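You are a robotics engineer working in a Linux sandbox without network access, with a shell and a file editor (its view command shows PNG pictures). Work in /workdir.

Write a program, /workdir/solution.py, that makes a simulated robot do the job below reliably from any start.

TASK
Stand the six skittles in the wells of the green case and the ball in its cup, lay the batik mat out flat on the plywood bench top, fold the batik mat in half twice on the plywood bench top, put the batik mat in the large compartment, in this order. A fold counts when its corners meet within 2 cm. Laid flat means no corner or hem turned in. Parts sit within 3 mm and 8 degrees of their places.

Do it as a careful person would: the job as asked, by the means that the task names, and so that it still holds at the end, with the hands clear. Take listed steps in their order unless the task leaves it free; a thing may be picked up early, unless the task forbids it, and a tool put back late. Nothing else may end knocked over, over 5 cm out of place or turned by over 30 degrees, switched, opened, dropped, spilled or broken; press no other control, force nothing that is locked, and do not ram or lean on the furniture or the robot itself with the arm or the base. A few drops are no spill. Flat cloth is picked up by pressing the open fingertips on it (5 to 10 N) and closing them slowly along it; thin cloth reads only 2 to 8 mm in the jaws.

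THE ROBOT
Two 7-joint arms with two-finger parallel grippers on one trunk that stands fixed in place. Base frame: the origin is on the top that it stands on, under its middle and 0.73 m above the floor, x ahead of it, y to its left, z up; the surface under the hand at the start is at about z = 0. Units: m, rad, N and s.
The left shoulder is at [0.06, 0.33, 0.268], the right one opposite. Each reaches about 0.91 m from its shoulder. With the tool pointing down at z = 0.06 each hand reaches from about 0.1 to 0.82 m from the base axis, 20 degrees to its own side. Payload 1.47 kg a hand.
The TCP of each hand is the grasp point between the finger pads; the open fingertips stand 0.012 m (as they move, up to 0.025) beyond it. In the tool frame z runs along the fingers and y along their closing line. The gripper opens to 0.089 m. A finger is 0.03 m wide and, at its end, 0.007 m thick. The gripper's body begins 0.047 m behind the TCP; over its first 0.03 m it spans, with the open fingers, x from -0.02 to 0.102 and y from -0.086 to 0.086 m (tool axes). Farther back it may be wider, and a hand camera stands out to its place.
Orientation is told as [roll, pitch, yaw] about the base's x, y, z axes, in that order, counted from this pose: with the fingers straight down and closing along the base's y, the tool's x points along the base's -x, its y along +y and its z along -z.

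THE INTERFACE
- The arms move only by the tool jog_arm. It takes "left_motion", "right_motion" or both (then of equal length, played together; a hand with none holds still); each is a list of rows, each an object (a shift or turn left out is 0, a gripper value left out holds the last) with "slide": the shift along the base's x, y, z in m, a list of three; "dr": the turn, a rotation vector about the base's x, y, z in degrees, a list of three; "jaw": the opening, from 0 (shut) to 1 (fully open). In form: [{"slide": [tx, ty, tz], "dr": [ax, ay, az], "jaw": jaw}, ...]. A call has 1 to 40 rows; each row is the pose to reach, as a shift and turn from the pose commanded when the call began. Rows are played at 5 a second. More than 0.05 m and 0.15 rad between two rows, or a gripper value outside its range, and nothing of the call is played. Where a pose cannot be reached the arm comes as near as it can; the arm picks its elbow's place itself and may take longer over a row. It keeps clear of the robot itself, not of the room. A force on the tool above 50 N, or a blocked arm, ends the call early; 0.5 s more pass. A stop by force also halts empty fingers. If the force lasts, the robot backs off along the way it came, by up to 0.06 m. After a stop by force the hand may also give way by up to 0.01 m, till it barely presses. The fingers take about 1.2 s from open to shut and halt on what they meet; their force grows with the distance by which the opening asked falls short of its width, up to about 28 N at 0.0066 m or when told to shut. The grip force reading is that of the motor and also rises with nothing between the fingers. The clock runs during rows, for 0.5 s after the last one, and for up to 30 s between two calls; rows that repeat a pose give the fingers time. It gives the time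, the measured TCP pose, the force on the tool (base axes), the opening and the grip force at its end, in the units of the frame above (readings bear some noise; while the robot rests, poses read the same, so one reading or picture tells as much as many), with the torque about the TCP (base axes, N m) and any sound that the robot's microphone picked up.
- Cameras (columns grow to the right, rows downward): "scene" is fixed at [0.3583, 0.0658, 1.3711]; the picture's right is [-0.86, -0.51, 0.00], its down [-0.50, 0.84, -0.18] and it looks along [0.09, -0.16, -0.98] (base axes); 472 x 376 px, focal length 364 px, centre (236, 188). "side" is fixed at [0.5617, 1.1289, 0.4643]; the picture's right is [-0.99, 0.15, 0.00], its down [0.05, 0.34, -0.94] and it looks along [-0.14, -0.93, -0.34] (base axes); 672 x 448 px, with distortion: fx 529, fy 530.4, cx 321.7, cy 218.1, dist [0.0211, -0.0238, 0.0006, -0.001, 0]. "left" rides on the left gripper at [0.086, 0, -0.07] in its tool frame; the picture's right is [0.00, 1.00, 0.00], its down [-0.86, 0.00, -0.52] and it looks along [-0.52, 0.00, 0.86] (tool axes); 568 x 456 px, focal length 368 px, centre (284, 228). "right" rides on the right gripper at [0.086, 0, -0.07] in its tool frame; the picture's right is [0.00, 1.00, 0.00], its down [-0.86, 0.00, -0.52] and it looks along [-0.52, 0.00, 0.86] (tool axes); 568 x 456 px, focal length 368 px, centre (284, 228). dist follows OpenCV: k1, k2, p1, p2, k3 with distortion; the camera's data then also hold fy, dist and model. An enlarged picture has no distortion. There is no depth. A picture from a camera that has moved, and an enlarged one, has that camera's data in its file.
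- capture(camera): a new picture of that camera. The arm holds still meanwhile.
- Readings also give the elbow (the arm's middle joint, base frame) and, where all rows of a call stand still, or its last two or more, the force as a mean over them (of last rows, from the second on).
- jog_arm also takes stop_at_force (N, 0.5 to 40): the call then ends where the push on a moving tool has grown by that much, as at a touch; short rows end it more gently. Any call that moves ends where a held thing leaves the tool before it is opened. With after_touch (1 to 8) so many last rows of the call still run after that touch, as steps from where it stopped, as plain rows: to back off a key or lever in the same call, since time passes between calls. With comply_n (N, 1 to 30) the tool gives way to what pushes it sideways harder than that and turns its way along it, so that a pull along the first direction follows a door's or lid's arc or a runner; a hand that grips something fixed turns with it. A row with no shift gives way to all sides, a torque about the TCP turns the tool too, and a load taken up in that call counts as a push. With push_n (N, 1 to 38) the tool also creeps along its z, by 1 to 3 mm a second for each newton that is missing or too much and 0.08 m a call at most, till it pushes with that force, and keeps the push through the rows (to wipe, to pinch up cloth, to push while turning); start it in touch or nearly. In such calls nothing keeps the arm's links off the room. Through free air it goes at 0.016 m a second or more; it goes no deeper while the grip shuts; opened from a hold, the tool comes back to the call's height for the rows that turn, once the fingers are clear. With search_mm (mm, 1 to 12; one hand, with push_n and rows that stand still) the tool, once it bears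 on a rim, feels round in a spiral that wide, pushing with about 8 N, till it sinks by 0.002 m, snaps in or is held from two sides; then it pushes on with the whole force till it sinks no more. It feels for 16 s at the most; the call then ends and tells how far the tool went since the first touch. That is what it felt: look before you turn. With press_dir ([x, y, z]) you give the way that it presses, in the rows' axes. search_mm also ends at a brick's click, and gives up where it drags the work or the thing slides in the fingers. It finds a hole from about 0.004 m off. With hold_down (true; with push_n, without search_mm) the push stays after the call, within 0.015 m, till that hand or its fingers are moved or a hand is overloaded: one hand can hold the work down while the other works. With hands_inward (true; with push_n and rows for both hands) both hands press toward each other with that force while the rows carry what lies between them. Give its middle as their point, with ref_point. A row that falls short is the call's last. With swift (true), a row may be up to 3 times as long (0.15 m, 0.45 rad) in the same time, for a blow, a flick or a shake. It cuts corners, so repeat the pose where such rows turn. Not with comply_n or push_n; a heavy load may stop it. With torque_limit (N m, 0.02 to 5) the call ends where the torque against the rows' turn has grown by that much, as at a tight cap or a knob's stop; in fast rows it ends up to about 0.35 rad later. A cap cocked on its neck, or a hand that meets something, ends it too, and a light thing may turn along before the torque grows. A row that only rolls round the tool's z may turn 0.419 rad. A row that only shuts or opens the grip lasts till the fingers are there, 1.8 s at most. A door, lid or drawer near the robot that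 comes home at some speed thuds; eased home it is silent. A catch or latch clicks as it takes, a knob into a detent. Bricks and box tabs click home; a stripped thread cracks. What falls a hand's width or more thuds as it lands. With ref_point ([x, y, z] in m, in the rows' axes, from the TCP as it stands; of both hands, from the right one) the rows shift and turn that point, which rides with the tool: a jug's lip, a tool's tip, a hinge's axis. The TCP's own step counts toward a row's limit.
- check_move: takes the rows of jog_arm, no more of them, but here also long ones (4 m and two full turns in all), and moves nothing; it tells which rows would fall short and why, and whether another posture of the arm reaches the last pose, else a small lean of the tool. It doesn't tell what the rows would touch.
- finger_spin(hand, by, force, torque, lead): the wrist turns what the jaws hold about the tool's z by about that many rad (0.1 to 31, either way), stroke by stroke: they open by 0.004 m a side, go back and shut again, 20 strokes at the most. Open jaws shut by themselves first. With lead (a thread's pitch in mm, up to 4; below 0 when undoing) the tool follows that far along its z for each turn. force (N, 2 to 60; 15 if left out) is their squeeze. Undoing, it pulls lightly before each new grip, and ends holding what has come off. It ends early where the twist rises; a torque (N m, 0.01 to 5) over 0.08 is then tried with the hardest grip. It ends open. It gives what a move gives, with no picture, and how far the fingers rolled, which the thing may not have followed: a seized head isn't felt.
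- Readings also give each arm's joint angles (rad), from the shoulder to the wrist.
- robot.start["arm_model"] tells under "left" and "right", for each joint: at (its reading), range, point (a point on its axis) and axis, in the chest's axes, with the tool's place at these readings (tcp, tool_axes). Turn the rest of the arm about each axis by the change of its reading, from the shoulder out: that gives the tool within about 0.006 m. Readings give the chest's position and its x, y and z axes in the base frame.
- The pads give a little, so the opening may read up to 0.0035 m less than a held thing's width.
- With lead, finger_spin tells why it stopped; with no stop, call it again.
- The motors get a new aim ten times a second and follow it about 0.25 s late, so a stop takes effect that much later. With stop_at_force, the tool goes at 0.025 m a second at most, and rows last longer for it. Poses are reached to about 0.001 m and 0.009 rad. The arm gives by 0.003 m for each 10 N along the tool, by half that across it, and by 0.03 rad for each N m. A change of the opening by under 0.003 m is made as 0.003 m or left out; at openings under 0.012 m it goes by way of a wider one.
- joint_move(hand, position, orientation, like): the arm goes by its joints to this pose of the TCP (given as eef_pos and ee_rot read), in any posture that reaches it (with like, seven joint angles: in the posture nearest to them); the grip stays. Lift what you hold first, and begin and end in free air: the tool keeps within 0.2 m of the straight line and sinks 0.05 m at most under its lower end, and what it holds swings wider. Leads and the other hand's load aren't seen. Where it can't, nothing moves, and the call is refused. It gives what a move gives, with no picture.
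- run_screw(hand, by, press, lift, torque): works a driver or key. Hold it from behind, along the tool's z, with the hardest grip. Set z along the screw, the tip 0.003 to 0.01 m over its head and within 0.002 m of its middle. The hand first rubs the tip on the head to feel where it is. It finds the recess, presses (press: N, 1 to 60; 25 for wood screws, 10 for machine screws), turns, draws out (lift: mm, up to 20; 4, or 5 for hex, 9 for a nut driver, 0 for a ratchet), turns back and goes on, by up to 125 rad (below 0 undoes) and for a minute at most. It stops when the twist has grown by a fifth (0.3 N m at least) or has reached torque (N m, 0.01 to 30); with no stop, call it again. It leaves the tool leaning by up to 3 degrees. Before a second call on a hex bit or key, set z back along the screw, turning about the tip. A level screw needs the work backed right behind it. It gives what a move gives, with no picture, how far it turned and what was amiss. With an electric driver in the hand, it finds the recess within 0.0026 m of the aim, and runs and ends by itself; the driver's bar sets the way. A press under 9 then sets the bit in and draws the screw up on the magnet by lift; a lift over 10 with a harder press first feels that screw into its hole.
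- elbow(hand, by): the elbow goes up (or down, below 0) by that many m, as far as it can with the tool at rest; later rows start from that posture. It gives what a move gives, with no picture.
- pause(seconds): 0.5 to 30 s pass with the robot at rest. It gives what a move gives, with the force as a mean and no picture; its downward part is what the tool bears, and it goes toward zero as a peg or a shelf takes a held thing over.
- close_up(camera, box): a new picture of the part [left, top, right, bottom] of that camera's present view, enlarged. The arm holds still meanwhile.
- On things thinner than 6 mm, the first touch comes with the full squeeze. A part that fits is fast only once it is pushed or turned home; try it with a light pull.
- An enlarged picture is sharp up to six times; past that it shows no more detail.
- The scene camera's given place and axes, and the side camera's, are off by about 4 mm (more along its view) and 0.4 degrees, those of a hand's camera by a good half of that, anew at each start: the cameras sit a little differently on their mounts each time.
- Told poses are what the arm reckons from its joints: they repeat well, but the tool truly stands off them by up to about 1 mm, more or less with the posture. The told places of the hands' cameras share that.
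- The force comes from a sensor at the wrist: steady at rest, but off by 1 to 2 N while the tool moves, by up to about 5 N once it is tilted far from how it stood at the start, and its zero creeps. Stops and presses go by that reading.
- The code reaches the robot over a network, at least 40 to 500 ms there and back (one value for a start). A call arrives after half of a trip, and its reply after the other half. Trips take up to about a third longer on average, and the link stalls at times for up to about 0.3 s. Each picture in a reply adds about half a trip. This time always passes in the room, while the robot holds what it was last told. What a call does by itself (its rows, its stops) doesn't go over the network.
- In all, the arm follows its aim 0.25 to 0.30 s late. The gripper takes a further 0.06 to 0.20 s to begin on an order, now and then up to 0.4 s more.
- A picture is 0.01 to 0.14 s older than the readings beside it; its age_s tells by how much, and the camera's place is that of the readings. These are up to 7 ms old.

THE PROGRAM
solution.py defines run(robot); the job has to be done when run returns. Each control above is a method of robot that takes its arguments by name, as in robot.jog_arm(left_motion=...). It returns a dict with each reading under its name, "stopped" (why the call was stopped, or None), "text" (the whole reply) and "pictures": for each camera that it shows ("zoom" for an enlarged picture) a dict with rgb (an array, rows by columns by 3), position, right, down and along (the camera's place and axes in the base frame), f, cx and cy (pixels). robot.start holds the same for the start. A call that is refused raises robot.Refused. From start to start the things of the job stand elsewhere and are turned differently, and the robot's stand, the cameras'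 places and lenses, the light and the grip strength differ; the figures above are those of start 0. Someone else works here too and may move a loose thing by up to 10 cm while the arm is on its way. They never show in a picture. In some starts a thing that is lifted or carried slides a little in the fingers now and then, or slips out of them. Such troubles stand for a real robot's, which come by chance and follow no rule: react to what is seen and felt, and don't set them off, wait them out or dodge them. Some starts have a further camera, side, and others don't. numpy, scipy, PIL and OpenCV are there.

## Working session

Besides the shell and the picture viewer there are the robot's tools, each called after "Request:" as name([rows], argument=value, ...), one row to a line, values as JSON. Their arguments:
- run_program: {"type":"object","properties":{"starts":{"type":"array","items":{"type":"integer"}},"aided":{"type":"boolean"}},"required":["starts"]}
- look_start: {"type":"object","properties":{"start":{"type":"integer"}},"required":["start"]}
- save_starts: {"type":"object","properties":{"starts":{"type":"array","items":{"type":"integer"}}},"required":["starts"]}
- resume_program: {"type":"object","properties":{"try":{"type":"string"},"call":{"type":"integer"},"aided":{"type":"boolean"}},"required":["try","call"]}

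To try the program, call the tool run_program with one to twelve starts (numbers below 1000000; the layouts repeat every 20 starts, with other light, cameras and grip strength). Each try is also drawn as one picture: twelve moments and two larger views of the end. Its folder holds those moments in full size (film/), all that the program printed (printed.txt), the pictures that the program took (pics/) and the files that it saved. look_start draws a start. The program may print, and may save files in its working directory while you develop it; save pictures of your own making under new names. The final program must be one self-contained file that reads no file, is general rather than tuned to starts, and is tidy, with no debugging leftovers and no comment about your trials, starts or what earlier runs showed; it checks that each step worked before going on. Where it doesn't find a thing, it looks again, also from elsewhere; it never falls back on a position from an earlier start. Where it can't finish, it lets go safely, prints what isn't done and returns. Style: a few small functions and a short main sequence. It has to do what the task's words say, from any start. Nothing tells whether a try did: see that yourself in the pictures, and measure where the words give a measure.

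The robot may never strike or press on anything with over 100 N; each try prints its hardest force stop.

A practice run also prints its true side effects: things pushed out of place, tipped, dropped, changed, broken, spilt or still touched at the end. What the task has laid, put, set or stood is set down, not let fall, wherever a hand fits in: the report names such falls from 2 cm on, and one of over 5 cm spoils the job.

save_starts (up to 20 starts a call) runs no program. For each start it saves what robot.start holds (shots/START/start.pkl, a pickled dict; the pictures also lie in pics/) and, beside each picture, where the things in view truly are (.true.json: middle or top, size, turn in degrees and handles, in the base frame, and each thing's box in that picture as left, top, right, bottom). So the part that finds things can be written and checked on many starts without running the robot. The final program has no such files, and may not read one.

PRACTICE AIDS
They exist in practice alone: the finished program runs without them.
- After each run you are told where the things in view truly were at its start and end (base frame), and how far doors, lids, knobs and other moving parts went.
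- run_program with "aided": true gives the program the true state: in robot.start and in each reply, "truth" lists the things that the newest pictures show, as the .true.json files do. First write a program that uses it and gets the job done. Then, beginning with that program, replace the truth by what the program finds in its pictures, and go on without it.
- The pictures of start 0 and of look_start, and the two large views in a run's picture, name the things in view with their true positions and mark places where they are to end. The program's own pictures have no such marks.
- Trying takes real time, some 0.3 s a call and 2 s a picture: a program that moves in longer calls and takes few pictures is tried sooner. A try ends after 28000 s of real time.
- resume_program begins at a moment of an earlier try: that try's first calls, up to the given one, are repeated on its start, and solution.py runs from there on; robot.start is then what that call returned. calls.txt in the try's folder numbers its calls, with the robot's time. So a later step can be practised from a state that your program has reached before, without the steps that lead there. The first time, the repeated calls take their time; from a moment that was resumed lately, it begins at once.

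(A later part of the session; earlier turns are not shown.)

View /workdir/dev/m1.png

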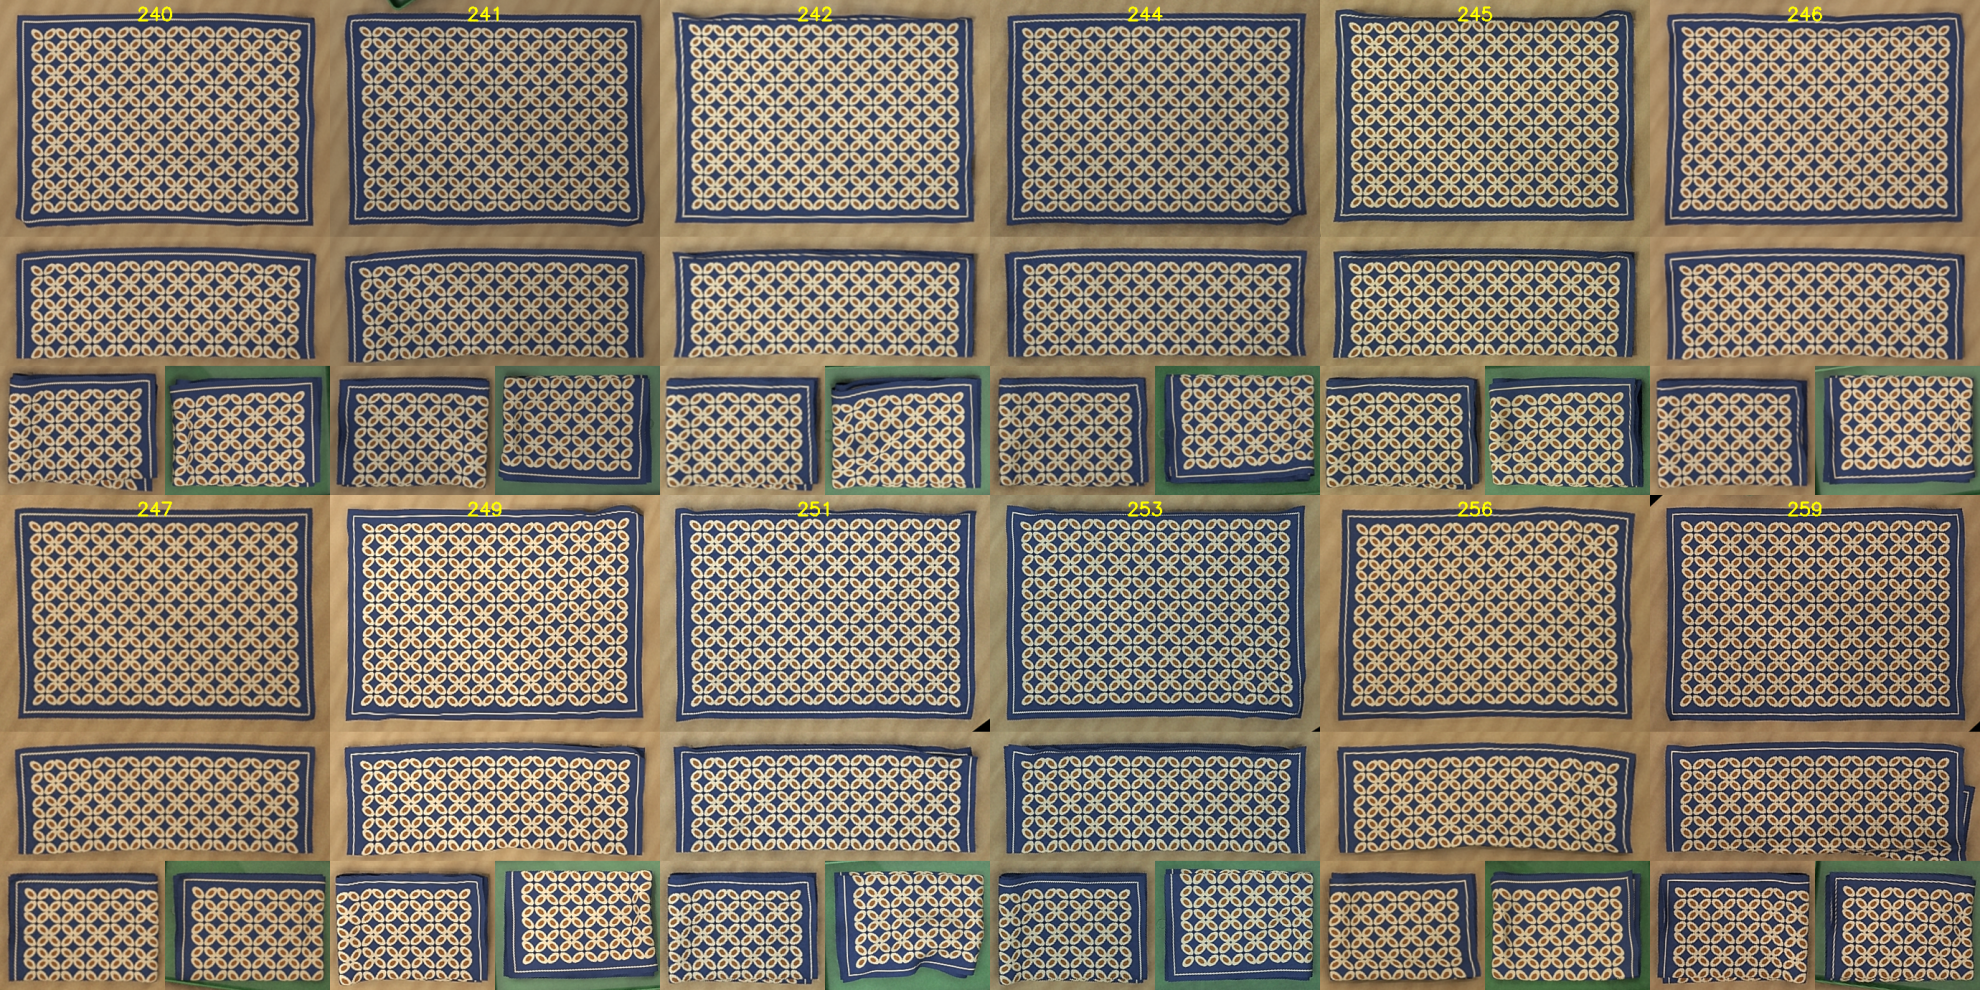

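View /workdir/runs/097_start259/film.png

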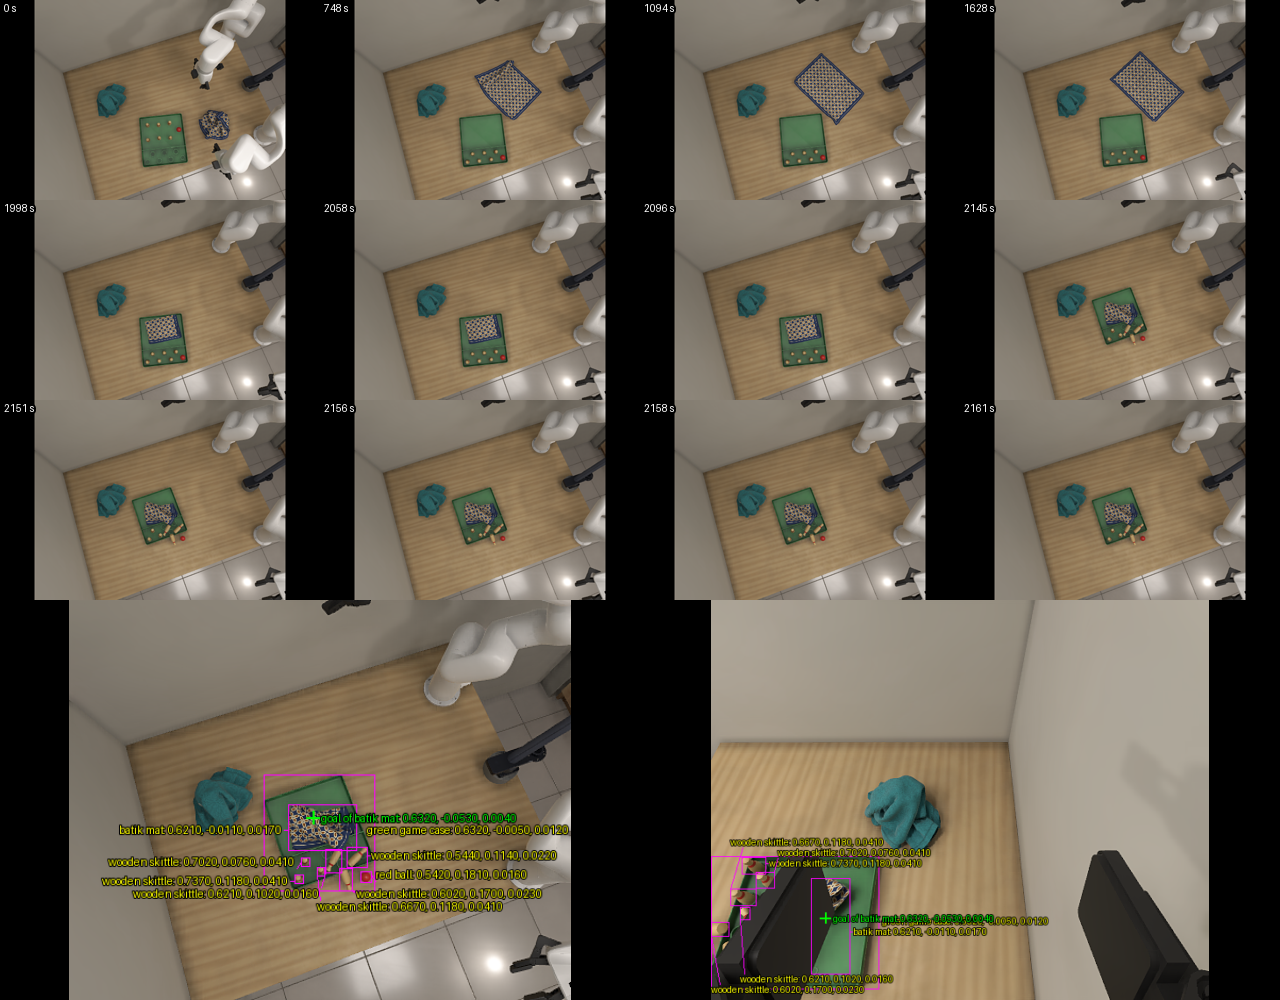

